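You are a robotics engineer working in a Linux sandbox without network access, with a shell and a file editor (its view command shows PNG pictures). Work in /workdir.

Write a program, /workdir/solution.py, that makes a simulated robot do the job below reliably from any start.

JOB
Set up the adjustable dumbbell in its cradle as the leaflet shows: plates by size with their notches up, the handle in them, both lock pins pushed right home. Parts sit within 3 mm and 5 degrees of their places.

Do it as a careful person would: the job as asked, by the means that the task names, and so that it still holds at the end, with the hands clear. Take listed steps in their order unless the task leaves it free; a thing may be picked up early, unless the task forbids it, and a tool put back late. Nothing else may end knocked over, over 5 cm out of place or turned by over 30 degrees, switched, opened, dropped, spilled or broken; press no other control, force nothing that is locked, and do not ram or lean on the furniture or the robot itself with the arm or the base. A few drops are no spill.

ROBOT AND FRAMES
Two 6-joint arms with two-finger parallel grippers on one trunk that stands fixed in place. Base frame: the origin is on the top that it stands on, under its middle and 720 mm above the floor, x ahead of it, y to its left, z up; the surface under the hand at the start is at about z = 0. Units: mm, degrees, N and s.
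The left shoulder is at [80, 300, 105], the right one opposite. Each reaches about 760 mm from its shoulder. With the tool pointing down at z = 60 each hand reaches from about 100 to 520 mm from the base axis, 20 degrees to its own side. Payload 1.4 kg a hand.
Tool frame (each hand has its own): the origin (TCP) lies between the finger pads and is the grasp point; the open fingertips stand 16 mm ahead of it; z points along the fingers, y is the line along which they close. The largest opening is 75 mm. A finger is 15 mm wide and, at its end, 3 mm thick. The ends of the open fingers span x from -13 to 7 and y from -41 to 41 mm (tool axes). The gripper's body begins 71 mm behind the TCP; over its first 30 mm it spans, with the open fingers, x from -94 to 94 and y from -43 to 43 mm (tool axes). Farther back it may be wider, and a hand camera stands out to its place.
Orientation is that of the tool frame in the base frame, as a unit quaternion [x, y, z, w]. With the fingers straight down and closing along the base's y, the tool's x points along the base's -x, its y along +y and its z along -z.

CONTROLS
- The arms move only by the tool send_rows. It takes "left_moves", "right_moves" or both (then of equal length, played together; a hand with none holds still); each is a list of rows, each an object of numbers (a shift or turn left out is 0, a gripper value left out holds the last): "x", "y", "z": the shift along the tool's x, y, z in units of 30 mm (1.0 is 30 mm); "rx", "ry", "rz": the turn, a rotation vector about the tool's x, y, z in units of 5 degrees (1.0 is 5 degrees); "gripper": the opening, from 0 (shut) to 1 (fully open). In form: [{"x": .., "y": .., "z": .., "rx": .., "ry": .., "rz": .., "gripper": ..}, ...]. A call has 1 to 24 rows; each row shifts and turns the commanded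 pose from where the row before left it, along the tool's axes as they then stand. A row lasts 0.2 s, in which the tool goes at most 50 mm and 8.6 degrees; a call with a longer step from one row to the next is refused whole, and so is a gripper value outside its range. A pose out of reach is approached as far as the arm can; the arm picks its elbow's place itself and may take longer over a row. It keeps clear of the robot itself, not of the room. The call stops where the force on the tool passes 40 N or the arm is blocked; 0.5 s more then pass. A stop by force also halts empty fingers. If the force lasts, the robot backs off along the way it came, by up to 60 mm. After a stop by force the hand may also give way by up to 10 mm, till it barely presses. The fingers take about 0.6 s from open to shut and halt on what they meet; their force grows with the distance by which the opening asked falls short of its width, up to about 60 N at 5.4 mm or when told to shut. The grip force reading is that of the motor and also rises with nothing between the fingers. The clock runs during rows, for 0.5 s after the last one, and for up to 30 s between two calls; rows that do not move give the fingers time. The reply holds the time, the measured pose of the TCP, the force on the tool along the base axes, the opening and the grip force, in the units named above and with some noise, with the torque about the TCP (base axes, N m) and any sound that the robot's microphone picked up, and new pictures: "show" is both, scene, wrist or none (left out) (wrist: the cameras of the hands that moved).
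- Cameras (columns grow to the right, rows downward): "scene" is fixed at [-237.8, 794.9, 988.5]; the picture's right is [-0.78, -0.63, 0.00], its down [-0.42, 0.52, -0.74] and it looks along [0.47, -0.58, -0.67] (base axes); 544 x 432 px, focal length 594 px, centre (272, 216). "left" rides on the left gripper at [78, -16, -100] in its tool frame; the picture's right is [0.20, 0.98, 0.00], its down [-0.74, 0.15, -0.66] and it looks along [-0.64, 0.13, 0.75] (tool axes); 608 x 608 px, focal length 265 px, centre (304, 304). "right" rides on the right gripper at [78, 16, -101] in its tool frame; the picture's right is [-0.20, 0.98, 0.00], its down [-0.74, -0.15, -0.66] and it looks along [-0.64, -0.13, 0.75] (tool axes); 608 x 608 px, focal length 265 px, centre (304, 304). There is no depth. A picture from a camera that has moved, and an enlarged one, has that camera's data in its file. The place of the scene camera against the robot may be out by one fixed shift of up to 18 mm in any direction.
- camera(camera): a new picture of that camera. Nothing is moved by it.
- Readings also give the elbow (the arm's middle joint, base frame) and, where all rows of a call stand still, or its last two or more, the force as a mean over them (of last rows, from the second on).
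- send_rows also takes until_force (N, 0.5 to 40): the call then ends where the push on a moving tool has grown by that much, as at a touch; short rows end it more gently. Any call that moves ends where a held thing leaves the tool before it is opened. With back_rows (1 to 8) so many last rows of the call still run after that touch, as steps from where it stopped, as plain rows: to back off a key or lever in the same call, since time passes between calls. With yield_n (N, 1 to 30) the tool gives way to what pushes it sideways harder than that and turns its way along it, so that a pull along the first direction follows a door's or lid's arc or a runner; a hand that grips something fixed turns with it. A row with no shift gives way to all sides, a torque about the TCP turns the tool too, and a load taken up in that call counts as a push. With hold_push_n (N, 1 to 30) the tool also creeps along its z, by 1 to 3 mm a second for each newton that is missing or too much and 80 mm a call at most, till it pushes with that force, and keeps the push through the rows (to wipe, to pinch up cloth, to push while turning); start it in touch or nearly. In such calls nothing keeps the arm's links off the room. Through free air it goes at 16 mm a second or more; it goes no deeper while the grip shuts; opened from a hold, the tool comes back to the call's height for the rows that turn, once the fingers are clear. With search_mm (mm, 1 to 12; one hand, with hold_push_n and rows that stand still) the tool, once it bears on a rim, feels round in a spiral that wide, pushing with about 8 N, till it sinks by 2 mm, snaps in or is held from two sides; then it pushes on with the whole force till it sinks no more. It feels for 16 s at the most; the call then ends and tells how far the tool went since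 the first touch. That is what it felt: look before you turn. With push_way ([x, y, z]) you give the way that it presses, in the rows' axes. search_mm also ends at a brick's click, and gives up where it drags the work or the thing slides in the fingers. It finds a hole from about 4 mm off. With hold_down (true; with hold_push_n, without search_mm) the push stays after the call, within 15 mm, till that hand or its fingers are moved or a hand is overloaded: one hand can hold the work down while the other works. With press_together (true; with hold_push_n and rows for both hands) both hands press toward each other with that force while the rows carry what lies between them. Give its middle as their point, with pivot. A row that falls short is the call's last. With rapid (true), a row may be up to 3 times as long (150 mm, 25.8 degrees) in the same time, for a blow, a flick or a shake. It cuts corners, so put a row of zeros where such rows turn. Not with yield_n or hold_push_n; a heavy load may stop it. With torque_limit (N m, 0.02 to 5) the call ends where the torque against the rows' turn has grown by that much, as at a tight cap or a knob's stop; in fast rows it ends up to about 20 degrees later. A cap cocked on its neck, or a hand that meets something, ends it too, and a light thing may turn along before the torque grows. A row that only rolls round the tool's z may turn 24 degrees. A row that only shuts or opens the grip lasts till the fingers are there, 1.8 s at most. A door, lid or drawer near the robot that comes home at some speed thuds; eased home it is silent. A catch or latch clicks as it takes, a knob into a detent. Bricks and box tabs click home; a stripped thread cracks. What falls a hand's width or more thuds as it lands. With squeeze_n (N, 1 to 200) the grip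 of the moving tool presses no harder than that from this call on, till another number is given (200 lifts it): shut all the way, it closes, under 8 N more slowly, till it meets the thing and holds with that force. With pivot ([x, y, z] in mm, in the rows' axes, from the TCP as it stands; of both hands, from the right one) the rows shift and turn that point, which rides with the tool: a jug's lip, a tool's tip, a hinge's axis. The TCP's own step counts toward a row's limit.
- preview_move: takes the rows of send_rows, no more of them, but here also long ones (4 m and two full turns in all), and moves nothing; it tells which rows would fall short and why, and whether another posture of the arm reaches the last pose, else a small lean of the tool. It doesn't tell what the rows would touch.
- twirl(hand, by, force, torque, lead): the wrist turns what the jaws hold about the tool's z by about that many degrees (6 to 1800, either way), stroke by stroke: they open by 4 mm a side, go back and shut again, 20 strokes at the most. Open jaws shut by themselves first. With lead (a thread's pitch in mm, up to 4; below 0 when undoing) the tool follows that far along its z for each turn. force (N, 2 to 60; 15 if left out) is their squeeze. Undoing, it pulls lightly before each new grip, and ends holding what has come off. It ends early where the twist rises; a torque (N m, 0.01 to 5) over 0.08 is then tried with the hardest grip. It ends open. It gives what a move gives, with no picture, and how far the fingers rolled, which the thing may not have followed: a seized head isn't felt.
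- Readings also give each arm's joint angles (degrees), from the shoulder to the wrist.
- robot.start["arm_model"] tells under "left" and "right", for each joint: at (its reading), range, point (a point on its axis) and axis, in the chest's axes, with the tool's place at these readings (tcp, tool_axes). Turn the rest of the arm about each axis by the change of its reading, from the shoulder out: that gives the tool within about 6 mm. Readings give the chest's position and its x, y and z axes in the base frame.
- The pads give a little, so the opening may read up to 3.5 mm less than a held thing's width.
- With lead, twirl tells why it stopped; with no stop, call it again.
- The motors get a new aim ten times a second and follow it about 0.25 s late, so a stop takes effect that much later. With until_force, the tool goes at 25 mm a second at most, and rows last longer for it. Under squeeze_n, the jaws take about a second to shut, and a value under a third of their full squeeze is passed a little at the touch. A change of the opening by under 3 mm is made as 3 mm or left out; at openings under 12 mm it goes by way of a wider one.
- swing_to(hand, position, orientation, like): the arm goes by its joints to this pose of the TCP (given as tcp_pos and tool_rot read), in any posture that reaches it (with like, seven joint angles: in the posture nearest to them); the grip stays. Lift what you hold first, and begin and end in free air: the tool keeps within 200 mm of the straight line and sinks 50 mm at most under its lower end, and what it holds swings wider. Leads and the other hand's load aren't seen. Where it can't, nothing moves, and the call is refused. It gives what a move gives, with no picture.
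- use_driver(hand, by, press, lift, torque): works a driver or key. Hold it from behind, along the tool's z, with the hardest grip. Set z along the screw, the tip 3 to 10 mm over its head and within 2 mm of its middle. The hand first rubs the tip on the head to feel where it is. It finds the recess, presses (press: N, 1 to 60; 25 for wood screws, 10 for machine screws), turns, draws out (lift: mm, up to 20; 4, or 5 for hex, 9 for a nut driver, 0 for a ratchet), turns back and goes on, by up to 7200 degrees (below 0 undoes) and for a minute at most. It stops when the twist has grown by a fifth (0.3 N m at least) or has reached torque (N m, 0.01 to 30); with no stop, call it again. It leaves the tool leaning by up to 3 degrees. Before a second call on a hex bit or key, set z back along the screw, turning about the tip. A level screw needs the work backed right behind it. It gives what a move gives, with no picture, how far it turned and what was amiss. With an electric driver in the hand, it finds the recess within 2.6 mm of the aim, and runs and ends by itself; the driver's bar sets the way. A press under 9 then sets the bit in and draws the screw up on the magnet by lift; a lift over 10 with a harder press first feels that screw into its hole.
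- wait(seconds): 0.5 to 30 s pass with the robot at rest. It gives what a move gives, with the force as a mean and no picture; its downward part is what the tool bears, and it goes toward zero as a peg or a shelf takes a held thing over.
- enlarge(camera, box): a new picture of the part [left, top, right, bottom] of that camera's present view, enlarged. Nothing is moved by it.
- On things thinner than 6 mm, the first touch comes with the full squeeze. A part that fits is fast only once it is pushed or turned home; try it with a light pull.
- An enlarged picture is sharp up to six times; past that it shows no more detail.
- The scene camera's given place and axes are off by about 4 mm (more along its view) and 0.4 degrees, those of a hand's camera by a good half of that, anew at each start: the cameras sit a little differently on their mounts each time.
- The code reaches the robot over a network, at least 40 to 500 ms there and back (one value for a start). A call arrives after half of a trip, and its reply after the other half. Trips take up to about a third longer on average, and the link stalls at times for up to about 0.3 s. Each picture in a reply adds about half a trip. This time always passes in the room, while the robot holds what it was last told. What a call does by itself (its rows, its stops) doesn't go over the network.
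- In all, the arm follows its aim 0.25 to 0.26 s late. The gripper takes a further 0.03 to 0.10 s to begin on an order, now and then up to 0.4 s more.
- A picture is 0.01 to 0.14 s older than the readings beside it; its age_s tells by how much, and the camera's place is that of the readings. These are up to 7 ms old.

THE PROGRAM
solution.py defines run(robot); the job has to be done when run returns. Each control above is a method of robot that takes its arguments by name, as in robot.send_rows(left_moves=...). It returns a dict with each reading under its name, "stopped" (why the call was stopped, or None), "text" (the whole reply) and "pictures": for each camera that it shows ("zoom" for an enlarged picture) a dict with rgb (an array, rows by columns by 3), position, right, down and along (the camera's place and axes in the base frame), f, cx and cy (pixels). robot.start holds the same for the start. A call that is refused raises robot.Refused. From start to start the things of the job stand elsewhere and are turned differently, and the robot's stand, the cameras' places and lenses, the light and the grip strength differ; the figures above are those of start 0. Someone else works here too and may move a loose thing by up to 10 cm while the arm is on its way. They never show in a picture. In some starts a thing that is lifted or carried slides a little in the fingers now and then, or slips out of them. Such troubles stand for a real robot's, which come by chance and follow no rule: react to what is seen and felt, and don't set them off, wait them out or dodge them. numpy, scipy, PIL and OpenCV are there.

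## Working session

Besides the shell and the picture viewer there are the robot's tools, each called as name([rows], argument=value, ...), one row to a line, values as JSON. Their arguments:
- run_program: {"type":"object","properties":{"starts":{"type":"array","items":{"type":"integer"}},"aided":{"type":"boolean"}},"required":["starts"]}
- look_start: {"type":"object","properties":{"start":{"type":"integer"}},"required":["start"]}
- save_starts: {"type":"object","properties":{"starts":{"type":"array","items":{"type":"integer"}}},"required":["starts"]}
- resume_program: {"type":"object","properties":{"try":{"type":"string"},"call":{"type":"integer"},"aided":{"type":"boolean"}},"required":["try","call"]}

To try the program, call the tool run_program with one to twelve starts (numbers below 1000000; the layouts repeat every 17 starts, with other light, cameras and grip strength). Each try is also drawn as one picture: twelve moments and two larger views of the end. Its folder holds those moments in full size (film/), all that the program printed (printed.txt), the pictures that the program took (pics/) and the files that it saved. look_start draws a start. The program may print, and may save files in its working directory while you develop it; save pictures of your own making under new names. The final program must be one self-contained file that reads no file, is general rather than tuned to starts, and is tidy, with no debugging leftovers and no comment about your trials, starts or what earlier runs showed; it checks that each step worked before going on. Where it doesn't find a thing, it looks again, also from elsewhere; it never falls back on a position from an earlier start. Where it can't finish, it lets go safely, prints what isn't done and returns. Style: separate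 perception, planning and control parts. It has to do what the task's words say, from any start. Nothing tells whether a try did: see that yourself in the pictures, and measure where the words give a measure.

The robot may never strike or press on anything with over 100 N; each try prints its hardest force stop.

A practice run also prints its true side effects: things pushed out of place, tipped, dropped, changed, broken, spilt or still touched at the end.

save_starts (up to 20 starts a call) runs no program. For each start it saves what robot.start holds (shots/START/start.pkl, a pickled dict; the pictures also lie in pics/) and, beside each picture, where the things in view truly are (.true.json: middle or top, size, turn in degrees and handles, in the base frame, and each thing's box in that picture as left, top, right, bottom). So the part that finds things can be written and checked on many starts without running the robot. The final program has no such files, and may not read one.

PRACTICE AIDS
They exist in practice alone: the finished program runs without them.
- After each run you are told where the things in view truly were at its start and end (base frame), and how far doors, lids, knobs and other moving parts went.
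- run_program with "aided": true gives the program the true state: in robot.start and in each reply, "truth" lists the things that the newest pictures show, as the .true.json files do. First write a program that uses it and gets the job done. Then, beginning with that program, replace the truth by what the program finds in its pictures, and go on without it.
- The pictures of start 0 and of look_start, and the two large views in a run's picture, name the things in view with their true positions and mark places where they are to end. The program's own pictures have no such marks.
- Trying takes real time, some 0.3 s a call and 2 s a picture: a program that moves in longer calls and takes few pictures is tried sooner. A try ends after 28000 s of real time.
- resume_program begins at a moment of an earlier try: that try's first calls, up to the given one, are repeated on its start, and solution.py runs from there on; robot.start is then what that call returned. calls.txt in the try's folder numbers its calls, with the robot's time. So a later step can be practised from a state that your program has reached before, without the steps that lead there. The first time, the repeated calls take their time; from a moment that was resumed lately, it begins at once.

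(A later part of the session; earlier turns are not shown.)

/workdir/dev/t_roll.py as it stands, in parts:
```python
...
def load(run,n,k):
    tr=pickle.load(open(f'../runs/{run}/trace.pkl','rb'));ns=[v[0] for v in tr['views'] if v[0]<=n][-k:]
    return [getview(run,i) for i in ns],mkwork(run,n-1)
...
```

View /tmp/a.png

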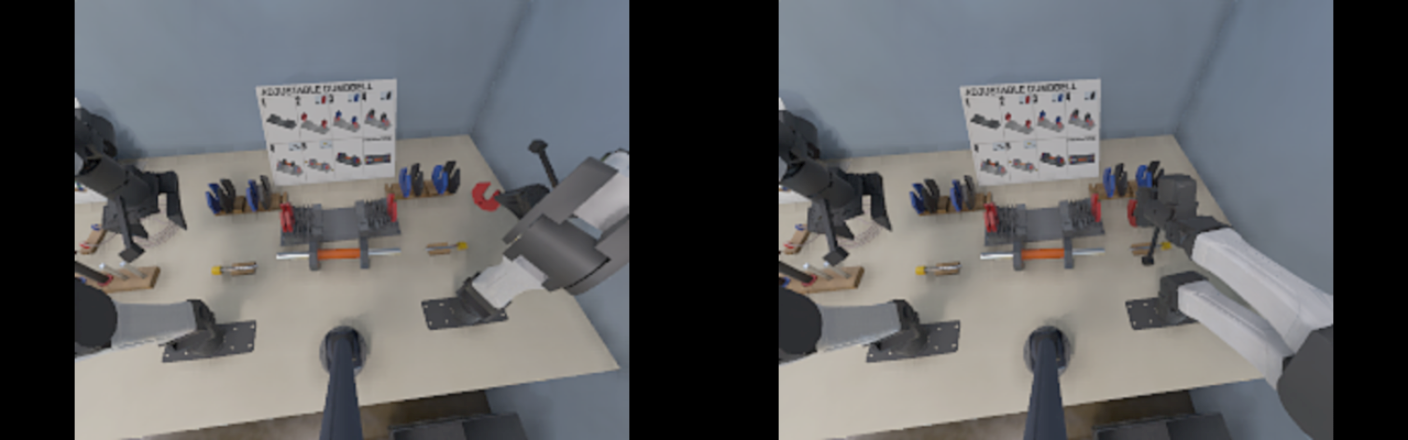

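```bash
cd /workdir/dev; export OMP_NUM_THREADS=1; python3 - <<'E'
import pickle,glob,numpy as np,cv2
np.set_printoptions(precision=0,suppress=True,linewidth=200)
Q=[];S=[]
for f in sorted(glob.glob('../runs/0[34]*/calls.pkl')):
    try: calls,st=pickle.load(open(f,'rb'))
    except Exception: continue
    prev=None
    for c in calls:
        for s in('left','right'):
            if s+'_moves' in c[2]:
                q=np.array(c[3][s+'_joint angles'])[[0,1,3,4,5,6]]*([1,1,1,1,1,1]);Q.append((f.split('/')[2],c[0],s,q,c[3][s+'_tcp_pos']))
A=np.array([q[3] for q in Q]);print(len(A))
for p in(0,.1,1,5,95,99,99.9,100): print(p,np.percentile(A,p,axis=0))
import collections
print(collections.Counter(q[0] for q in Q if q[3][1]<-40));print(collections.Counter(q[0] for q in Q if q[3][2]>148))
for q in Q:
    if (q[3][1]<-40 or q[3][2]>148) and q[0] not in('045_start543','044_start526'): print(*q)
ims=[cv2.imread(f'../runs/037_start{s}/film/00_0s.png') for s in (501,502,503,504,505,506,507,508)]
cv2.imwrite('/tmp/a.png',cv2.resize(np.vstack([np.hstack([i[:,60:580] for i in ims[k:k+4]]) for k in(0,4)]),None,fx=.65,fy=.65))
E
```

```text
7077
0 [ -68.  -85.   17.  -88.    8. -115.]
0.1 [ -62.  -79.   26.  -88.   27. -114.]
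1 [ -50.  -51.   48.  -82.   42. -104.]
5 [-30. -34.  66.  20.  54. -47.]
95 [ 65.  25. 150.  83. 122.  75.]
99 [ 85.  43. 159.  85. 153.  97.]
99.9 [101.  56. 164.  86. 157. 114.]
100 [143.  66. 169.  87. 172. 115.]
Counter({'044_start528': 90, '045_start543': 27, '044_start526': 15, '030_start422': 10, '030_start428': 9, '030_start423': 8, '030_start424': 8, '045_start545': 6, '038_start506': 5, '030_start425': 4, '043_start523': 4, '030_start427': 3, '034_start401': 3, '030_start421': 1, '030_start426': 1, '036_start401': 1})
Counter({'043_start523': 201, '044_start528': 62, '045_start543': 27, '030_start422': 20, '030_start425': 12, '030_start427': 12, '030_start423': 11, '030_start424': 7, '030_start428': 7, '044_start526': 5, '044_start527': 4, '043_start521': 2})
030_start421 21 right [  1. -41. 126.  35.  46. -45.] [314.4, -201.4, 250.6]
030_start422 39 left [  48.  -19.  151.   31.  136. -115.] [316.8, 235.3, 86.4]
030_start422 41 left [  48.  -17.  153.   27.  136. -114.] [316.9, 235.2, 72.9]
030_start422 42 left [  48.  -15.  155.   22.  137. -114.] [318.8, 232.3, 65.8]
030_start422 43 left [  48.  -15.  154.   22.  136. -114.] [319.2, 233.2, 65.9]
030_start422 44 left [  48.  -15.  155.   22.  136. -114.] [319.8, 232.3, 66.2]
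030_start422 45 left [  58.  -18.  149.   41.  139. -100.] [292.4, 219.6, 94.4]
030_start422 58 left [ 20. -42. 149.  22. 105.  11.] [308.6, 248.1, 104.2]
030_start422 60 left [ 19. -38. 152.  17. 103.  12.] [312.6, 243.7, 82.3]
030_start422 62 left [ 18. -37. 153.  15. 103.  11.] [314.9, 244.8, 74.6]
030_start422 63 left [ 19. -37. 156.  10. 104.  12.] [315.5, 244.5, 62.9]
030_start422 64 left [ 19. -37. 156.  11. 104.  12.] [314.6, 245.6, 62.5]
030_start422 65 left [ 19. -38. 156.  11. 104.  12.] [314.4, 245.4, 64.0]
030_start422 66 left [ 24. -50. 154.  25. 108.  15.] [283.6, 245.7, 93.4]
030_start422 67 left [ 24. -48. 137.  40. 108.  15.] [283.7, 246.2, 165.3]
030_start422 78 left [ 21. -43. 148.  23. 106.  12.] [307.9, 244.6, 109.1]
030_start422 80 left [ 20. -41. 152.  17. 104.  11.] [311.0, 245.7, 87.8]
030_start422 82 left [ 20. -40. 155.  14. 105.  12.] [310.3, 246.3, 74.8]
030_start422 83 left [ 20. -40. 158.  10. 105.  12.] [311.0, 245.1, 65.4]
030_start422 84 left [ 20. -40. 158.  10. 105.  12.] [310.5, 245.0, 65.0]
030_start422 85 left [ 20. -40. 158.  10. 105.  12.] [311.6, 245.3, 66.4]
030_start422 86 left [ 25. -53. 155.  25. 109.  14.] [280.6, 244.8, 94.3]
030_start422 87 left [ 26. -49. 137.  40. 109.  14.] [279.7, 243.6, 169.2]
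030_start423 116 left [ 56. -31. 152.  36. 118.  51.] [206.7, 163.3, 28.7]
030_start423 118 left [ 55. -28. 153.  32. 118.  50.] [212.3, 165.6, 17.2]
030_start423 119 left [ 55. -28. 153.  32. 118.  50.] [212.2, 165.0, 17.9]
030_start423 120 left [ 55. -28. 153.  32. 117.  50.] [212.3, 163.6, 18.1]
030_start423 143 left [ 21. -44. 148.  22. 108.  15.] [309.5, 245.3, 116.9]
030_start423 145 left [ 21. -42. 153.  16. 107.  14.] [310.6, 244.5, 88.6]
030_start423 147 left [ 20. -43. 156.  13. 106.  14.] [310.9, 245.3, 81.3]
030_start423 148 left [ 21. -41. 159.   9. 107.  14.] [313.0, 244.0, 68.5]
030_start423 149 left [ 21. -40. 159.   9. 107.  14.] [313.5, 244.1, 68.1]
030_start423 150 left [ 21. -40. 159.   9. 107.  14.] [313.4, 244.2, 68.1]
030_start423 151 left [ 27. -53. 156.  24. 112.  18.] [281.4, 243.1, 94.1]
030_start423 152 left [ 27. -50. 138.  40. 112.  18.] [278.3, 245.0, 169.1]
030_start424 55 left [ 22. -45. 150.  22. 108.  15.] [306.4, 242.1, 115.5]
030_start424 57 left [ 22. -44. 154.  16. 107.  15.] [308.0, 240.1, 91.9]
030_start424 59 left [ 22. -43. 157.  13. 108.  15.] [308.8, 241.6, 80.6]
030_start424 60 left [ 22. -42. 159.   9. 108.  15.] [312.2, 240.2, 73.9]
030_start424 61 left [ 22. -42. 159.   9. 107.  15.] [312.0, 239.5, 73.7]
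030_start424 62 left [ 22. -42. 159.   9. 107.  15.] [312.0, 239.5, 73.8]
030_start424 63 left [ 28. -55. 156.  24. 113.  19.] [279.9, 239.1, 101.9]
030_start424 64 left [ 28. -50. 137.  39. 112.  18.] [280.8, 239.4, 180.1]
030_start425 56 left [ 19. -38. 153.  14. 105.  12.] [317.4, 246.6, 78.3]
030_start425 58 left [ 20. -39. 156.  11. 106.  13.] [314.9, 245.4, 69.3]
030_start425 59 left [ 19. -36. 158.   6. 104.  14.] [319.0, 244.5, 57.8]
030_start425 60 left [ 18. -36. 158.   6. 104.  13.] [320.6, 244.9, 57.5]
030_start425 61 left [ 18. -36. 158.   5. 104.  14.] [322.3, 244.7, 59.1]
030_start425 62 left [ 24. -50. 157.  21. 109.  18.] [287.6, 243.1, 83.8]
030_start425 63 left [ 27. -49. 138.  40. 110.  19.] [277.6, 240.2, 164.0]
030_start425 99 left [ 18. -34. 152.  14. 103.  12.] [323.1, 246.3, 73.5]
030_start425 101 left [ 18. -34. 154.  11. 104.  13.] [322.6, 245.9, 65.7]
030_start425 102 left [ 18. -32. 156.   6. 103.  13.] [327.1, 242.3, 54.5]
030_start425 103 left [ 17. -31. 156.   6. 102.  13.] [328.8, 243.1, 54.6]
030_start425 104 left [ 17. -31. 156.   5. 102.  13.] [331.4, 243.6, 54.3]
030_start425 105 left [ 21. -44. 154.  19. 106.  16.] [298.7, 242.6, 81.8]
030_start425 106 left [ 24. -45. 136.  39. 107.  18.] [288.3, 239.3, 159.2]
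030_start426 21 right [  1. -41. 125.  36.  44. -46.] [312.1, -199.9, 259.2]
030_start427 123 left [ 37. -32. 149.  16. 120.  25.] [311.9, 193.4, 89.4]
030_start427 125 left [ 37. -32. 152.  11. 120.  25.] [313.1, 193.6, 77.5]
030_start427 126 left [ 37. -31. 154.   7. 121.  25.] [316.2, 193.4, 69.8]
030_start427 127 left [ 37. -31. 154.   7. 120.  25.] [316.1, 193.4, 69.6]
030_start427 128 left [ 37. -31. 154.   7. 120.  25.] [316.1, 193.4, 69.7]
030_start427 129 left [ 44. -41. 151.  22. 126.  30.] [284.8, 193.6, 97.4]
030_start427 143 left [ 37. -33. 149.  16. 120.  25.] [311.2, 191.8, 89.9]
030_start427 145 left [ 37. -32. 152.  12. 120.  25.] [312.3, 195.0, 78.0]
030_start427 146 left [ 37. -31. 154.   8. 120.  26.] [316.1, 190.4, 70.8]
030_start427 147 left [ 37. -31. 154.   8. 120.  25.] [316.1, 190.9, 70.6]
030_start427 148 left [ 37. -31. 154.   7. 120.  25.] [316.5, 190.5, 71.7]
030_start427 149 left [ 43. -42. 151.  21. 125.  30.] [286.2, 192.4, 99.6]
030_start427 150 left [ 43. -41. 134.  38. 124.  30.] [286.3, 192.6, 174.8]
030_start428 10 left [ 15. -41. 127.  28.  58. -32.] [312.7, 162.8, 250.5]
030_start428 71 left [ 23. -48. 150.  22. 109.  17.] [305.2, 243.7, 124.6]
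030_start428 73 left [ 23. -46. 155.  16. 109.  16.] [308.0, 242.4, 97.4]
030_start428 75 left [ 23. -47. 158.  13. 109.  17.] [306.9, 241.7, 91.7]
030_start428 76 left [ 23. -45. 160.   8. 110.  17.] [311.7, 239.1, 81.3]
030_start428 77 left [ 23. -45. 160.   8. 110.  17.] [311.8, 239.5, 80.8]
030_start428 78 left [ 23. -45. 160.   8. 110.  17.] [311.7, 239.0, 80.0]
030_start428 79 left [ 30. -56. 157.  23. 114.  21.] [280.7, 237.4, 105.0]
030_start428 80 left [ 29. -52. 137.  39. 114.  20.] [279.1, 237.9, 183.4]
034_start401 686 right [  8. -41. 118.  83.  95.   4.] [174.5, -294.6, 179.2]
034_start401 958 right [  8. -41. 118.  83.  95.   4.] [174.8, -295.2, 178.3]
034_start401 1116 right [  2. -42. 127.  33.  49. -43.] [318.4, -203.8, 250.4]
036_start401 658 right [  2. -41. 126.  33.  50. -43.] [322.2, -208.1, 251.7]
038_start506 21 right [  0. -41. 125.  36.  45. -45.] [313.5, -203.1, 254.1]
038_start506 119 right [  0. -41. 125.  36.  46. -46.] [314.3, -205.6, 254.5]
038_start506 205 right [  0. -41. 125.  36.  45. -46.] [314.2, -203.6, 257.4]
038_start506 352 right [  0. -41. 126.  36.  45. -46.] [312.3, -202.5, 252.3]
038_start506 523 right [  0. -41. 126.  36.  45. -46.] [311.5, -203.0, 251.6]
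043_start521 355 left [-19.  -7. 150.  47.  60.  68.] [227.1, 230.9, 17.1]
043_start521 356 left [-19.  -7. 150.  47.  60.  68.] [226.0, 231.3, 16.5]
043_start523 21 right [  0. -41. 126.  36.  45. -45.] [313.2, -203.2, 251.3]
043_start523 113 right [  1. -42. 126.  36.  46. -46.] [312.2, -203.0, 255.8]
043_start523 205 right [  0. -41. 125.  36.  45. -46.] [312.8, -203.2, 254.5]
043_start523 274 right [  1. -40. 125.  36.  46. -46.] [314.7, -202.5, 249.9]
043_start523 307 left [ 66. -11. 158. -73. 154.   1.] [322.3, 80.7, 192.0]
043_start523 309 left [ 65.  -5. 157. -87. 155.  -8.] [328.8, 83.2, 198.1]
043_start523 310 left [ 65.  -5. 157. -87. 155.  -7.] [328.9, 82.0, 199.3]
043_start523 312 left [ 69.  -7. 155. -74. 154. -19.] [316.2, 69.9, 186.8]
043_start523 313 left [ 67.  -5. 155. -65. 157.  -3.] [324.7, 76.1, 150.7]
043_start523 316 left [ 66.   0. 159. -76. 151.  -8.] [325.3, 73.5, 136.7]
043_start523 318 left [ 66.   2. 159. -79. 152.  -9.] [328.0, 74.3, 134.9]
043_start523 320 left [ 65.   2. 159. -80. 152.  -8.] [327.9, 76.5, 134.6]
043_start523 322 left [ 66.   3. 158. -80. 154.  -8.] [328.5, 74.3, 134.2]
043_start523 324 left [ 66.   7. 160. -86. 155.  -3.] [328.4, 77.7, 121.7]
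043_start523 327 left [ 66.   2. 160. -78. 152.  -6.] [326.4, 72.7, 125.7]
043_start523 328 left [ 66.   2. 159. -77. 152.  -7.] [326.5, 73.1, 126.4]
043_start523 330 left [ 66.   2. 160. -79. 152.  -7.] [323.0, 73.9, 126.1]
043_start523 332 left [ 66.   3. 160. -79. 152.  -8.] [324.2, 73.5, 125.3]
043_start523 334 left [ 66.   3. 160. -80. 152.  -8.] [324.4, 73.6, 125.0]
043_start523 336 left [ 67.   6. 160. -85. 156.  -6.] [324.3, 76.3, 121.8]
043_start523 339 left [ 66.   2. 160. -78. 151.  -8.] [325.3, 74.1, 126.7]
043_start523 340 left [ 66.   2. 160. -78. 152.  -8.] [325.3, 74.4, 127.0]
043_start523 342 left [ 66.   2. 160. -79. 151.  -8.] [324.9, 75.1, 126.7]
043_start523 344 left [ 66.   2. 160. -77. 152.  -7.] [325.1, 74.7, 126.8]
043_start523 346 left [ 66.   2. 160. -79. 152.  -8.] [324.0, 75.1, 126.6]
043_start523 348 left [ 66.   6. 160. -84. 156.  -6.] [325.0, 78.0, 121.8]
043_start523 351 left [ 66.   2. 159. -78. 152.  -9.] [326.9, 74.6, 129.3]
043_start523 352 left [ 66.   3. 159. -79. 153.  -9.] [327.8, 74.1, 128.6]
043_start523 354 left [ 66.   4. 159. -80. 153.  -9.] [328.6, 74.0, 128.2]
043_start523 356 left [ 65.   4. 159. -80. 153.  -8.] [329.2, 76.2, 128.1]
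043_start523 358 left [ 65.   4. 158. -80. 154.  -8.] [329.8, 75.6, 127.7]
043_start523 360 left [ 66.   8. 159. -87. 157.  -5.] [329.5, 79.7, 121.2]
043_start523 363 left [ 65.   4. 159. -79. 152.  -7.] [330.4, 75.5, 126.0]
043_start523 364 left [ 65.   2. 160. -78. 152.  -6.] [330.2, 77.7, 126.9]
043_start523 366 left [ 65.   2. 160. -78. 151.  -7.] [328.2, 76.8, 127.8]
043_start523 368 left [ 65.   2. 160. -79. 151.  -8.] [328.6, 75.9, 127.8]
043_start523 370 left [ 65.   2. 160. -80. 151.  -7.] [328.4, 78.0, 127.4]
043_start523 372 left [ 65.   6. 160. -83. 155.  -3.] [329.5, 80.8, 115.9]
043_start523 375 left [ 65.   1. 160. -79. 152.  -9.] [328.4, 79.1, 135.0]
043_start523 376 left [ 66.   4. 158. -80. 154.  -9.] [329.7, 75.4, 132.3]
043_start523 378 left [ 66.   3. 158. -80. 154.  -8.] [328.7, 76.3, 132.7]
043_start523 380 left [ 66.   4. 158. -80. 154.  -9.] [329.4, 74.4, 130.8]
043_start523 382 left [ 66.   4. 158. -81. 154.  -8.] [329.3, 75.3, 130.2]
043_start523 384 left [ 66.   8. 158. -87. 157.  -6.] [329.3, 78.1, 121.5]
043_start523 387 left [ 65.   4. 158. -77. 154.  -8.] [331.6, 74.0, 126.8]
043_start523 388 left [ 67.  -8. 156. -76. 150. -22.] [324.1, 73.6, 195.9]
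043_start523 389 left [ 66.  -8. 157. -78. 148. -22.] [323.6, 72.8, 193.1]
043_start523 390 left [ 65.   1. 158. -79. 153. -12.] [331.2, 76.9, 148.3]
043_start523 393 left [ 65.   0. 159. -78. 151.  -9.] [329.5, 77.8, 140.1]
043_start523 395 left [ 65.   2. 159. -80. 152. -10.] [330.7, 77.0, 139.2]
043_start523 397 left [ 65.   2. 159. -82. 153.  -9.] [330.4, 79.1, 138.9]
043_start523 399 left [ 65.   3. 159. -82. 153. -10.] [331.8, 78.3, 138.6]
043_start523 401 left [ 64.   6. 158. -88. 156.  -7.] [335.4, 83.5, 135.2]
043_start523 404 left [ 64.   2. 158. -79. 152.  -8.] [333.3, 77.2, 139.1]
043_start523 405 left [ 65.   2. 159. -81. 152.  -9.] [331.8, 77.8, 138.6]
043_start523 407 left [ 65.   2. 159. -82. 152.  -9.] [330.7, 77.4, 138.6]
043_start523 409 left [ 65.   3. 158. -82. 154.  -9.] [331.2, 78.4, 138.5]
043_start523 411 left [ 65.   3. 159. -83. 153.  -9.] [330.7, 78.6, 138.2]
043_start523 413 left [ 65.   8. 158. -86. 156.  -3.] [333.2, 79.5, 121.9]
043_start523 416 left [ 65.   3. 159. -78. 152.  -6.] [330.6, 74.9, 125.9]
043_start523 417 left [ 65.   3. 159. -78. 152.  -7.] [331.1, 74.4, 126.6]
043_start523 419 left [ 65.   2. 159. -78. 152.  -7.] [329.5, 76.6, 127.2]
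043_start523 421 left [ 65.   2. 159. -78. 152.  -7.] [329.5, 76.1, 127.4]
043_start523 423 left [ 65.   3. 160. -78. 152.  -7.] [328.8, 76.7, 127.4]
043_start523 425 left [ 65.   6. 159. -83. 153.  -7.] [328.8, 75.9, 123.3]
043_start523 428 left [ 65.   2. 158. -75. 152.  -9.] [329.1, 75.7, 127.9]
043_start523 429 left [ 66.   1. 158. -74. 152. -10.] [327.5, 76.3, 129.3]
043_start523 431 left [ 66.   2. 159. -76. 153. -10.] [325.9, 75.6, 129.4]
043_start523 433 left [ 66.   2. 159. -77. 153. -10.] [325.6, 75.6, 129.3]
043_start523 435 left [ 66.   2. 159. -78. 153.  -9.] [325.7, 74.2, 129.3]
043_start523 437 left [ 66.   6. 159. -83. 155.  -7.] [327.3, 75.5, 123.3]
043_start523 440 left [ 65.   3. 158. -76. 153.  -9.] [329.7, 73.3, 127.7]
043_start523 441 left [ 65.   1. 159. -75. 151.  -8.] [329.7, 78.7, 129.3]
043_start523 443 left [ 65.   2. 159. -76. 152. -10.] [329.5, 77.7, 129.5]
043_start523 445 left [ 65.   2. 159. -76. 152. -10.] [329.7, 77.7, 129.8]
043_start523 447 left [ 65.   2. 159. -77. 152.  -9.] [329.7, 78.5, 129.9]
043_start523 449 left [ 64.   5. 160. -82. 153.  -6.] [331.5, 78.8, 123.7]
043_start523 452 left [ 65.  -1. 158. -77. 150. -12.] [330.7, 75.7, 147.0]
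043_start523 453 left [ 65.   2. 157. -79. 154. -12.] [332.6, 75.6, 143.5]
043_start523 455 left [ 65.   2. 158. -80. 154. -11.] [331.3, 76.6, 143.8]
043_start523 457 left [ 65.   2. 158. -80. 154. -11.] [331.6, 76.9, 143.9]
043_start523 459 left [ 65.   2. 158. -81. 154. -10.] [331.0, 79.5, 143.9]
043_start523 461 left [ 65.   6. 158. -88. 157.  -8.] [333.2, 82.2, 141.3]
043_start523 464 left [ 65.   2. 157. -79. 153. -11.] [333.0, 74.4, 144.4]
043_start523 465 left [ 67.  -8. 155. -75. 150. -21.] [324.2, 71.4, 195.5]
043_start523 466 left [ 66.  -9. 157. -75. 147. -22.] [323.2, 70.2, 197.6]
043_start523 467 left [ 65.  -0. 157. -77. 152. -13.] [331.3, 73.0, 151.4]
043_start523 470 left [ 65.   0. 158. -79. 152. -11.] [330.8, 75.7, 145.3]
043_start523 472 left [ 65.   1. 158. -79. 153. -11.] [331.3, 76.1, 145.0]
043_start523 474 left [ 65.   1. 159. -81. 152. -11.] [331.0, 76.8, 144.8]
043_start523 476 left [ 65.   2. 158. -80. 153. -10.] [332.0, 77.4, 144.6]
043_start523 478 left [ 65.   5. 159. -88. 155.  -8.] [333.6, 82.4, 141.7]
043_start523 481 left [ 64.   2. 157. -80. 152. -10.] [336.1, 74.7, 144.7]
043_start523 482 left [ 64.   1. 158. -80. 152. -10.] [334.1, 75.7, 144.7]
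043_start523 484 left [ 64.   1. 158. -79. 152. -10.] [333.5, 75.7, 145.0]
043_start523 486 left [ 64.   2. 158. -80. 152. -10.] [334.1, 77.2, 144.6]
043_start523 488 left [ 64.   2. 158. -81. 152. -10.] [334.0, 77.7, 144.3]
< truncated lines 200-209 >
...  2. 158. -81. 152. -10.] [333.6, 77.4, 144.6]
043_start523 510 left [ 65.   2. 158. -81. 152. -11.] [333.8, 75.5, 144.8]
043_start523 512 left [ 64.   2. 158. -81. 153.  -9.] [335.0, 78.6, 144.1]
043_start523 514 left [ 64.   6. 158. -88. 155.  -7.] [338.6, 81.8, 141.3]
043_start523 517 left [ 64.   2. 158. -79. 151. -10.] [335.9, 74.4, 144.7]
043_start523 518 left [ 64.   1. 159. -81. 150. -10.] [334.6, 76.0, 144.7]
043_start523 520 left [ 64.   0. 159. -79. 150.  -8.] [332.7, 77.7, 144.9]
043_start523 522 left [ 64.   1. 159. -81. 151.  -9.] [332.3, 78.2, 144.6]
043_start523 524 left [ 64.   1. 159. -82. 151.  -9.] [333.2, 79.4, 144.1]
043_start523 526 left [ 63.   5. 159. -88. 154.  -8.] [337.8, 84.4, 141.1]
043_start523 529 left [ 64.   1. 159. -80. 150. -10.] [333.4, 76.3, 144.7]
043_start523 530 left [ 65.   2. 158. -80. 152. -10.] [331.9, 75.2, 144.3]
043_start523 532 left [ 65.   2. 158. -81. 152. -10.] [330.1, 75.3, 144.1]
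043_start523 534 left [ 65.   2. 158. -81. 153. -10.] [330.8, 77.0, 144.0]
043_start523 536 left [ 65.   2. 159. -83. 153. -10.] [330.1, 75.7, 143.6]
043_start523 538 left [ 65.   8. 158. -86. 156.  -4.] [332.8, 77.3, 122.8]
043_start523 541 left [ 65.   3. 159. -77. 152.  -6.] [329.6, 72.7, 126.9]
043_start523 542 left [ 68.  -9. 157. -74. 148. -23.] [316.2, 67.1, 193.8]
043_start523 543 left [ 66. -10. 158. -76. 144. -22.] [322.9, 68.3, 197.8]
043_start523 544 left [ 65.   0. 158. -79. 151. -14.] [330.8, 73.5, 151.3]
043_start523 547 left [ 65.  -1. 159. -79. 151. -11.] [330.3, 77.0, 151.8]
043_start523 549 left [ 65.  -1. 158. -79. 152. -11.] [330.8, 76.9, 151.7]
043_start523 551 left [ 65.   0. 159. -81. 151. -12.] [330.4, 75.8, 150.9]
043_start523 553 left [ 65.   0. 159. -81. 152. -10.] [330.6, 78.2, 150.9]
043_start523 555 left [ 64.   4. 159. -88. 154.  -8.] [334.8, 82.2, 147.9]
043_start523 558 left [ 64.  -1. 159. -80. 150. -10.] [330.2, 75.9, 151.0]
043_start523 559 left [ 65.   0. 159. -82. 151. -11.] [329.7, 74.9, 150.4]
043_start523 561 left [ 65.   0. 159. -82. 152. -10.] [328.0, 76.7, 150.0]
043_start523 563 left [ 65.   1. 160. -84. 152. -10.] [329.0, 78.4, 149.4]
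043_start523 565 left [ 65.   1. 160. -84. 153.  -9.] [328.4, 78.4, 149.3]
043_start523 567 left [ 65.   5. 158. -88. 155.  -7.] [333.8, 79.6, 143.8]
043_start523 570 left [ 64.   1. 159. -82. 150. -10.] [332.1, 74.9, 149.5]
043_start523 571 left [ 64.   1. 159. -83. 150. -10.] [331.6, 76.1, 149.6]
043_start523 573 left [ 64.   1. 159. -83. 151.  -9.] [331.3, 77.0, 149.1]
043_start523 575 left [ 64.   2. 160. -85. 151. -10.] [332.0, 77.9, 148.3]
043_start523 577 left [ 64.   2. 160. -85. 152.  -9.] [332.0, 79.1, 148.2]
043_start523 579 left [ 64.   5. 158. -88. 155.  -7.] [335.6, 81.6, 142.7]
043_start523 582 left [ 64.   0. 159. -81. 150. -10.] [331.3, 75.3, 149.4]
043_start523 583 left [ 65.   2. 158. -82. 152. -11.] [332.4, 74.4, 148.4]
043_start523 585 left [ 65.   1. 159. -83. 152. -10.] [330.6, 76.1, 148.6]
043_start523 587 left [ 65.   2. 159. -85. 152. -10.] [330.3, 76.1, 148.1]
043_start523 589 left [ 65.   3. 158. -84. 153. -10.] [331.6, 76.6, 147.7]
043_start523 591 left [ 64.   5. 158. -88. 155.  -7.] [334.9, 80.1, 142.4]
043_start523 594 left [ 64.   0. 158. -80. 150. -10.] [332.3, 72.8, 148.8]
043_start523 595 left [ 64.   0. 160. -82. 150. -10.] [332.8, 77.1, 148.9]
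043_start523 597 left [ 64.   0. 159. -82. 150. -10.] [333.2, 77.3, 148.9]
043_start523 599 left [ 64.   1. 160. -82. 150. -10.] [333.8, 79.1, 148.5]
043_start523 601 left [ 64.   1. 160. -82. 150.  -9.] [333.3, 79.2, 148.4]
043_start523 603 left [ 64.   4. 159. -88. 154.  -7.] [337.0, 83.1, 145.3]
043_start523 606 left [ 64.  -0. 159. -80. 149. -10.] [334.9, 76.9, 149.1]
043_start523 607 left [ 64.   2. 157. -80. 152. -12.] [334.8, 75.1, 148.4]
043_start523 609 left [ 64.   2. 158. -81. 151. -12.] [334.5, 75.2, 148.4]
043_start523 611 left [ 64.   2. 157. -80. 153. -11.] [335.8, 75.8, 148.3]
043_start523 613 left [ 64.   2. 158. -82. 152. -11.] [334.6, 74.9, 148.1]
043_start523 615 left [ 64.   6. 157. -88. 155.  -9.] [339.9, 79.1, 144.8]
043_start523 618 left [ 65.   1. 158. -81. 151. -11.] [331.0, 72.5, 148.6]
043_start523 619 left [ 67. -10. 158. -74. 147. -20.] [318.2, 68.7, 191.0]
043_start523 620 left [ 66. -10. 158. -74. 144. -22.] [320.4, 66.3, 196.8]
043_start523 621 left [ 66.  -1. 158. -77. 150. -14.] [327.6, 70.4, 151.8]
043_start523 624 left [ 66.  -1. 158. -78. 152. -12.] [328.3, 74.7, 149.8]
043_start523 626 left [ 66.  -1. 158. -78. 152. -12.] [327.5, 75.0, 149.3]
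043_start523 628 left [ 65.  -0. 158. -79. 153. -11.] [328.8, 77.4, 149.1]
043_start523 630 left [ 66.   1. 158. -81. 153. -12.] [328.0, 76.0, 148.7]
043_start523 632 left [ 65.   4. 159. -88. 155.  -9.] [332.3, 81.2, 145.9]
043_start523 635 left [ 65.   0. 158. -80. 151. -11.] [332.1, 73.4, 148.9]
043_start523 636 left [ 65.   1. 158. -81. 151. -11.] [331.2, 75.8, 148.5]
043_start523 638 left [ 65.   1. 159. -82. 152. -10.] [331.1, 76.4, 148.2]
043_start523 640 left [ 65.   1. 159. -82. 152. -10.] [331.0, 77.8, 148.3]
043_start523 642 left [ 65.   2. 159. -84. 152. -10.] [331.4, 76.8, 148.0]
043_start523 644 left [ 64.   6. 158. -88. 155.  -8.] [335.6, 80.4, 142.7]
043_start523 647 left [ 64.   1. 159. -82. 150. -10.] [332.3, 74.6, 148.3]
043_start523 648 left [ 65.   1. 159. -82. 151. -10.] [330.7, 76.6, 148.2]
043_start523 650 left [ 65.   1. 159. -83. 151. -10.] [329.8, 76.9, 148.0]
043_start523 652 left [ 64.   1. 160. -83. 151.  -9.] [331.3, 79.4, 147.6]
043_start523 654 left [ 65.   2. 160. -85. 152.  -9.] [329.9, 78.8, 147.2]
043_start523 656 left [ 64.   5. 158. -88. 155.  -7.] [335.6, 81.8, 143.9]
043_start523 659 left [ 64.   0. 159. -81. 150. -10.] [331.6, 74.8, 148.3]
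043_start523 660 left [ 65.   1. 158. -81. 151. -10.] [331.4, 74.6, 147.9]
043_start523 662 left [ 65.   1. 159. -83. 152. -10.] [330.1, 75.2, 147.6]
043_start523 664 left [ 65.   1. 159. -83. 152. -10.] [330.1, 76.7, 147.4]
043_start523 666 left [ 65.   2. 159. -85. 152. -10.] [330.0, 75.8, 147.1]
043_start523 668 left [ 64.   6. 157. -88. 156.  -8.] [336.3, 78.7, 141.9]
043_start523 671 left [ 65.   1. 158. -81. 152. -10.] [332.6, 74.6, 147.4]
043_start523 672 left [ 65.   0. 159. -82. 150. -10.] [330.4, 76.8, 147.7]
043_start523 674 left [ 65.   0. 160. -82. 151. -10.] [329.4, 78.7, 147.4]
043_start523 676 left [ 65.   0. 160. -82. 151.  -9.] [329.6, 79.8, 147.3]
043_start523 678 left [ 65.   1. 160. -84. 152. -10.] [329.6, 79.9, 146.4]
043_start523 680 left [ 64.   4. 159. -88. 155.  -8.] [333.6, 82.1, 144.5]
043_start523 683 left [ 64.   0. 160. -81. 150. -10.] [330.8, 76.0, 147.6]
043_start523 684 left [ 65.   2. 158. -82. 152. -11.] [331.1, 73.9, 146.8]
043_start523 686 left [ 65.   2. 158. -82. 152. -11.] [330.2, 75.0, 146.8]
043_start523 688 left [ 65.   3. 158. -84. 153. -11.] [330.4, 74.6, 146.5]
043_start523 690 left [ 65.   2. 158. -84. 153. -10.] [329.9, 76.5, 146.6]
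043_start523 692 left [ 65.   8. 158. -85. 156.  -4.] [332.8, 76.2, 122.6]
043_start523 695 left [ 65.   3. 158. -76. 152.  -6.] [328.9, 71.3, 126.7]
043_start523 696 left [ 67.  -6. 158. -64. 149. -19.] [318.9, 72.3, 148.4]
043_start523 697 left [ 67. -13. 155. -77. 145. -29.] [319.2, 70.9, 232.1]
043_start523 698 left [ 67. -13. 155. -77. 145. -29.] [318.9, 70.6, 231.8]
043_start523 699 left [ 67. -20. 149. -63. 145. -29.] [319.5, 71.0, 272.6]
044_start527 501 right [ 12. -21. 148.  17.  96.  11.] [316.8, -253.4, 27.7]
044_start527 503 right [ 12. -19. 150.  14.  96.  11.] [319.9, -255.0, 20.8]
044_start527 504 right [ 12. -19. 150.  14.  96.  11.] [320.0, -254.8, 21.3]
044_start527 505 right [ 12. -19. 150.  14.  96.  11.] [320.2, -255.2, 21.6]
044_start528 21 right [  1. -42. 126.  35.  45. -46.] [311.2, -201.3, 259.3]
044_start528 113 right [  1. -42. 125.  35.  45. -47.] [310.7, -202.0, 261.7]
044_start528 205 right [  1. -42. 125.  36.  45. -46.] [310.8, -202.8, 261.8]
044_start528 278 left [ 21. -47. 145.  30. 105.  17.] [297.2, 242.2, 133.1]
044_start528 280 left [ 21. -47. 150.  24. 105.  17.] [299.7, 242.2, 112.9]
044_start528 282 left [ 20. -46. 153.  20. 105.  17.] [301.0, 245.4, 96.6]
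044_start528 283 left [ 21. -47. 156.  18. 104.  17.] [300.7, 240.8, 90.0]
044_start528 284 left [ 21. -47. 156.  18. 105.  16.] [299.6, 240.4, 88.9]
044_start528 285 left [ 21. -47. 156.  18. 105.  16.] [299.7, 240.7, 88.9]
044_start528 286 left [ 28. -57. 152.  32. 111.  21.] [268.6, 238.3, 116.6]
044_start528 287 left [ 28. -52. 137.  42. 110.  21.] [269.5, 237.2, 172.8]
044_start528 298 left [ 21. -47. 145.  30. 105.  17.] [295.5, 242.0, 133.4]
044_start528 300 left [ 21. -48. 151.  24. 105.  17.] [298.0, 241.6, 112.1]
044_start528 302 left [ 20. -47. 153.  20. 105.  17.] [300.5, 244.9, 97.8]
044_start528 303 left [ 21. -48. 156.  18. 105.  17.] [299.0, 240.2, 91.0]
044_start528 304 left [ 22. -48. 156.  18. 105.  16.] [297.6, 240.1, 89.4]
044_start528 305 left [ 21. -48. 156.  18. 105.  16.] [297.8, 240.4, 89.4]
044_start528 306 left [ 28. -58. 152.  32. 111.  20.] [267.0, 238.9, 119.6]
044_start528 307 left [ 28. -53. 138.  41. 110.  20.] [268.2, 238.3, 174.7]
044_start528 318 left [ 22. -48. 145.  30. 106.  18.] [293.7, 243.4, 134.6]
044_start528 320 left [ 20. -47. 151.  23. 104.  16.] [300.4, 241.9, 110.4]
044_start528 322 left [ 21. -47. 152.  21. 105.  17.] [301.3, 241.9, 104.7]
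044_start528 323 left [ 20. -47. 155.  16. 105.  17.] [304.9, 241.8, 94.8]
044_start528 324 left [ 20. -48. 156.  17. 104.  16.] [303.7, 242.3, 94.7]
044_start528 325 left [ 20. -48. 156.  16. 105.  16.] [305.5, 242.9, 96.4]
044_start528 326 left [ 27. -58. 152.  29. 111.  20.] [275.1, 241.4, 123.4]
044_start528 328 left [ 27. -53. 138.  39. 110.  20.] [275.4, 241.7, 179.0]
044_start528 338 right [  0. -41. 125.  36.  45. -47.] [313.6, -202.4, 257.3]
044_start528 345 left [ 30. -62. 157.  23. 116.  18.] [279.4, 243.2, 120.9]
044_start528 347 left [ 28. -63. 163.  17. 114.  17.] [282.2, 243.0, 97.8]
044_start528 349 left [ 29. -64. 166.  15. 115.  18.] [282.5, 243.5, 87.0]
044_start528 350 left [ 30. -63. 169.  10. 115.  18.] [285.9, 237.7, 79.3]
044_start528 351 left [ 30. -63. 169.  10. 116.  18.] [284.9, 237.6, 76.9]
044_start528 352 left [ 30. -63. 169.   9. 116.  18.] [286.6, 236.8, 79.2]
044_start528 353 left [ 46. -74. 164.  28. 130.  27.] [251.1, 234.2, 98.1]
044_start528 355 left [ 45. -62. 140.  42. 129.  26.] [251.3, 234.7, 199.0]
044_start528 366 left [ 21. -47. 145.  30. 105.  17.] [295.1, 242.8, 131.6]
044_start528 368 left [ 21. -47. 150.  23. 105.  17.] [298.7, 239.1, 111.3]
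044_start528 370 left [ 20. -48. 154.  20. 106.  17.] [299.6, 245.0, 98.1]
044_start528 371 left [ 21. -47. 156.  17. 105.  17.] [301.4, 238.7, 88.8]
044_start528 372 left [ 21. -47. 156.  17. 105.  17.] [300.8, 238.9, 87.8]
044_start528 373 left [ 21. -46. 156.  16. 105.  17.] [302.3, 238.6, 89.5]
044_start528 374 left [ 28. -57. 152.  30. 111.  21.] [272.5, 236.6, 118.3]
044_start528 375 left [ 28. -52. 137.  41. 110.  21.] [273.1, 236.8, 176.0]
044_start528 386 left [ 21. -46. 145.  29. 106.  17.] [298.4, 241.7, 132.0]
044_start528 388 left [ 21. -47. 150.  23. 105.  17.] [300.2, 240.1, 110.5]
044_start528 390 left [ 20. -47. 153.  20. 105.  17.] [302.0, 243.7, 98.7]
044_start528 391 left [ 20. -46. 156.  16. 105.  17.] [305.7, 241.4, 88.7]
044_start528 392 left [ 20. -46. 156.  16. 105.  17.] [305.5, 242.2, 87.8]
044_start528 393 left [ 20. -46. 156.  15. 105.  17.] [306.7, 242.0, 89.1]
044_start528 394 left [ 27. -56. 152.  29. 111.  20.] [276.8, 241.1, 117.3]
044_start528 395 left [ 26. -52. 138.  40. 110.  20.] [276.3, 241.5, 174.8]
044_start528 406 left [ 21. -46. 145.  30. 105.  17.] [297.2, 242.3, 131.5]
044_start528 408 left [ 20. -47. 150.  23. 104.  17.] [299.3, 241.5, 110.1]
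044_start528 410 left [ 21. -47. 154.  20. 105.  17.] [300.8, 242.0, 96.8]
044_start528 411 left [ 21. -46. 156.  16. 105.  17.] [304.0, 240.5, 88.9]
044_start528 412 left [ 21. -46. 156.  16. 105.  17.] [303.6, 240.9, 88.1]
044_start528 413 left [ 21. -46. 156.  16. 105.  17.] [305.4, 239.8, 89.2]
044_start528 414 left [ 28. -56. 152.  29. 112.  21.] [275.1, 238.9, 117.2]
044_start528 415 left [ 28. -51. 137.  40. 111.  21.] [275.2, 238.7, 175.4]
044_start528 425 right [  1. -41. 124.  36.  45. -46.] [312.6, -201.1, 258.6]
044_start528 432 left [ 29. -61. 156.  23. 115.  19.] [281.3, 244.0, 124.3]
044_start528 434 left [ 28. -60. 161.  18. 113.  18.] [282.9, 241.8, 97.4]
044_start528 436 left [ 28. -62. 164.  16. 114.  18.] [283.7, 243.1, 92.0]
044_start528 437 left [ 28. -61. 167.  11. 114.  18.] [288.9, 239.7, 84.7]
044_start528 438 left [ 28. -62. 167.  11. 114.  18.] [287.7, 239.3, 83.8]
044_start528 439 left [ 29. -61. 167.  10. 114.  18.] [288.8, 239.2, 85.4]
044_start528 440 left [ 42. -73. 163.  29. 127.  26.] [254.3, 237.2, 104.4]
044_start528 442 left [ 41. -62. 140.  41. 126.  25.] [254.0, 237.9, 197.6]
044_start528 453 left [ 21. -46. 145.  29. 105.  18.] [297.7, 241.1, 129.6]
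044_start528 455 left [ 20. -45. 150.  23. 104.  17.] [302.8, 241.9, 105.4]
044_start528 457 left [ 20. -46. 153.  20. 105.  17.] [301.1, 242.7, 99.1]
044_start528 458 left [ 20. -45. 156.  16. 104.  17.] [305.6, 241.2, 87.4]
044_start528 459 left [ 20. -45. 156.  16. 104.  17.] [305.0, 241.6, 86.6]
044_start528 460 left [ 20. -45. 156.  16. 105.  17.] [305.9, 241.4, 88.0]
044_start528 461 left [ 26. -56. 152.  29. 110.  21.] [276.5, 239.7, 115.0]
044_start528 462 left [ 26. -51. 137.  41. 110.  21.] [274.8, 240.4, 175.4]
044_start528 473 left [ 21. -47. 145.  30. 106.  18.] [296.3, 241.6, 132.9]
044_start528 475 left [ 21. -47. 150.  23. 105.  17.] [300.0, 241.6, 112.5]
044_start528 477 left [ 21. -46. 153.  20. 105.  17.] [300.2, 241.3, 96.0]
044_start528 478 left [ 20. -47. 156.  17. 105.  17.] [301.7, 241.9, 90.4]
044_start528 479 left [ 20. -47. 156.  17. 105.  17.] [301.0, 242.3, 89.5]
044_start528 480 left [ 20. -47. 156.  17. 105.  17.] [302.1, 241.9, 91.3]
044_start528 481 left [ 27. -58. 152.  30. 111.  21.] [272.5, 241.9, 119.8]
044_start528 482 left [ 26. -53. 138.  41. 110.  20.] [271.8, 242.5, 176.5]
044_start528 493 left [ 21. -46. 137.  28. 106.  17.] [316.1, 236.6, 194.4]
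044_start528 494 left [ 21. -46. 137.  28. 106.  17.] [316.1, 236.7, 194.3]
044_start528 515 right [  0. -41. 125.  36.  45. -47.] [312.6, -202.3, 255.9]
044_start528 630 right [  1. -42. 125.  36.  45. -47.] [309.5, -202.4, 259.9]
044_start528 680 right [  1. -42. 125.  36.  46. -47.] [311.2, -200.8, 259.1]
045_start545 21 right [  1. -43. 126.  34.  46. -47.] [311.4, -202.2, 259.4]
045_start545 111 right [  1. -42. 125.  36.  45. -47.] [311.0, -202.3, 261.0]
045_start545 201 right [  1. -43. 126.  35.  45. -47.] [310.3, -202.4, 261.5]
045_start545 326 right [  1. -42. 125.  36.  46. -47.] [310.1, -202.8, 257.3]
045_start545 459 right [  1. -43. 125.  37.  46. -47.] [308.1, -202.9, 264.0]
045_start545 541 right [  2. -43. 125.  36.  46. -46.] [308.3, -199.5, 261.0]
```

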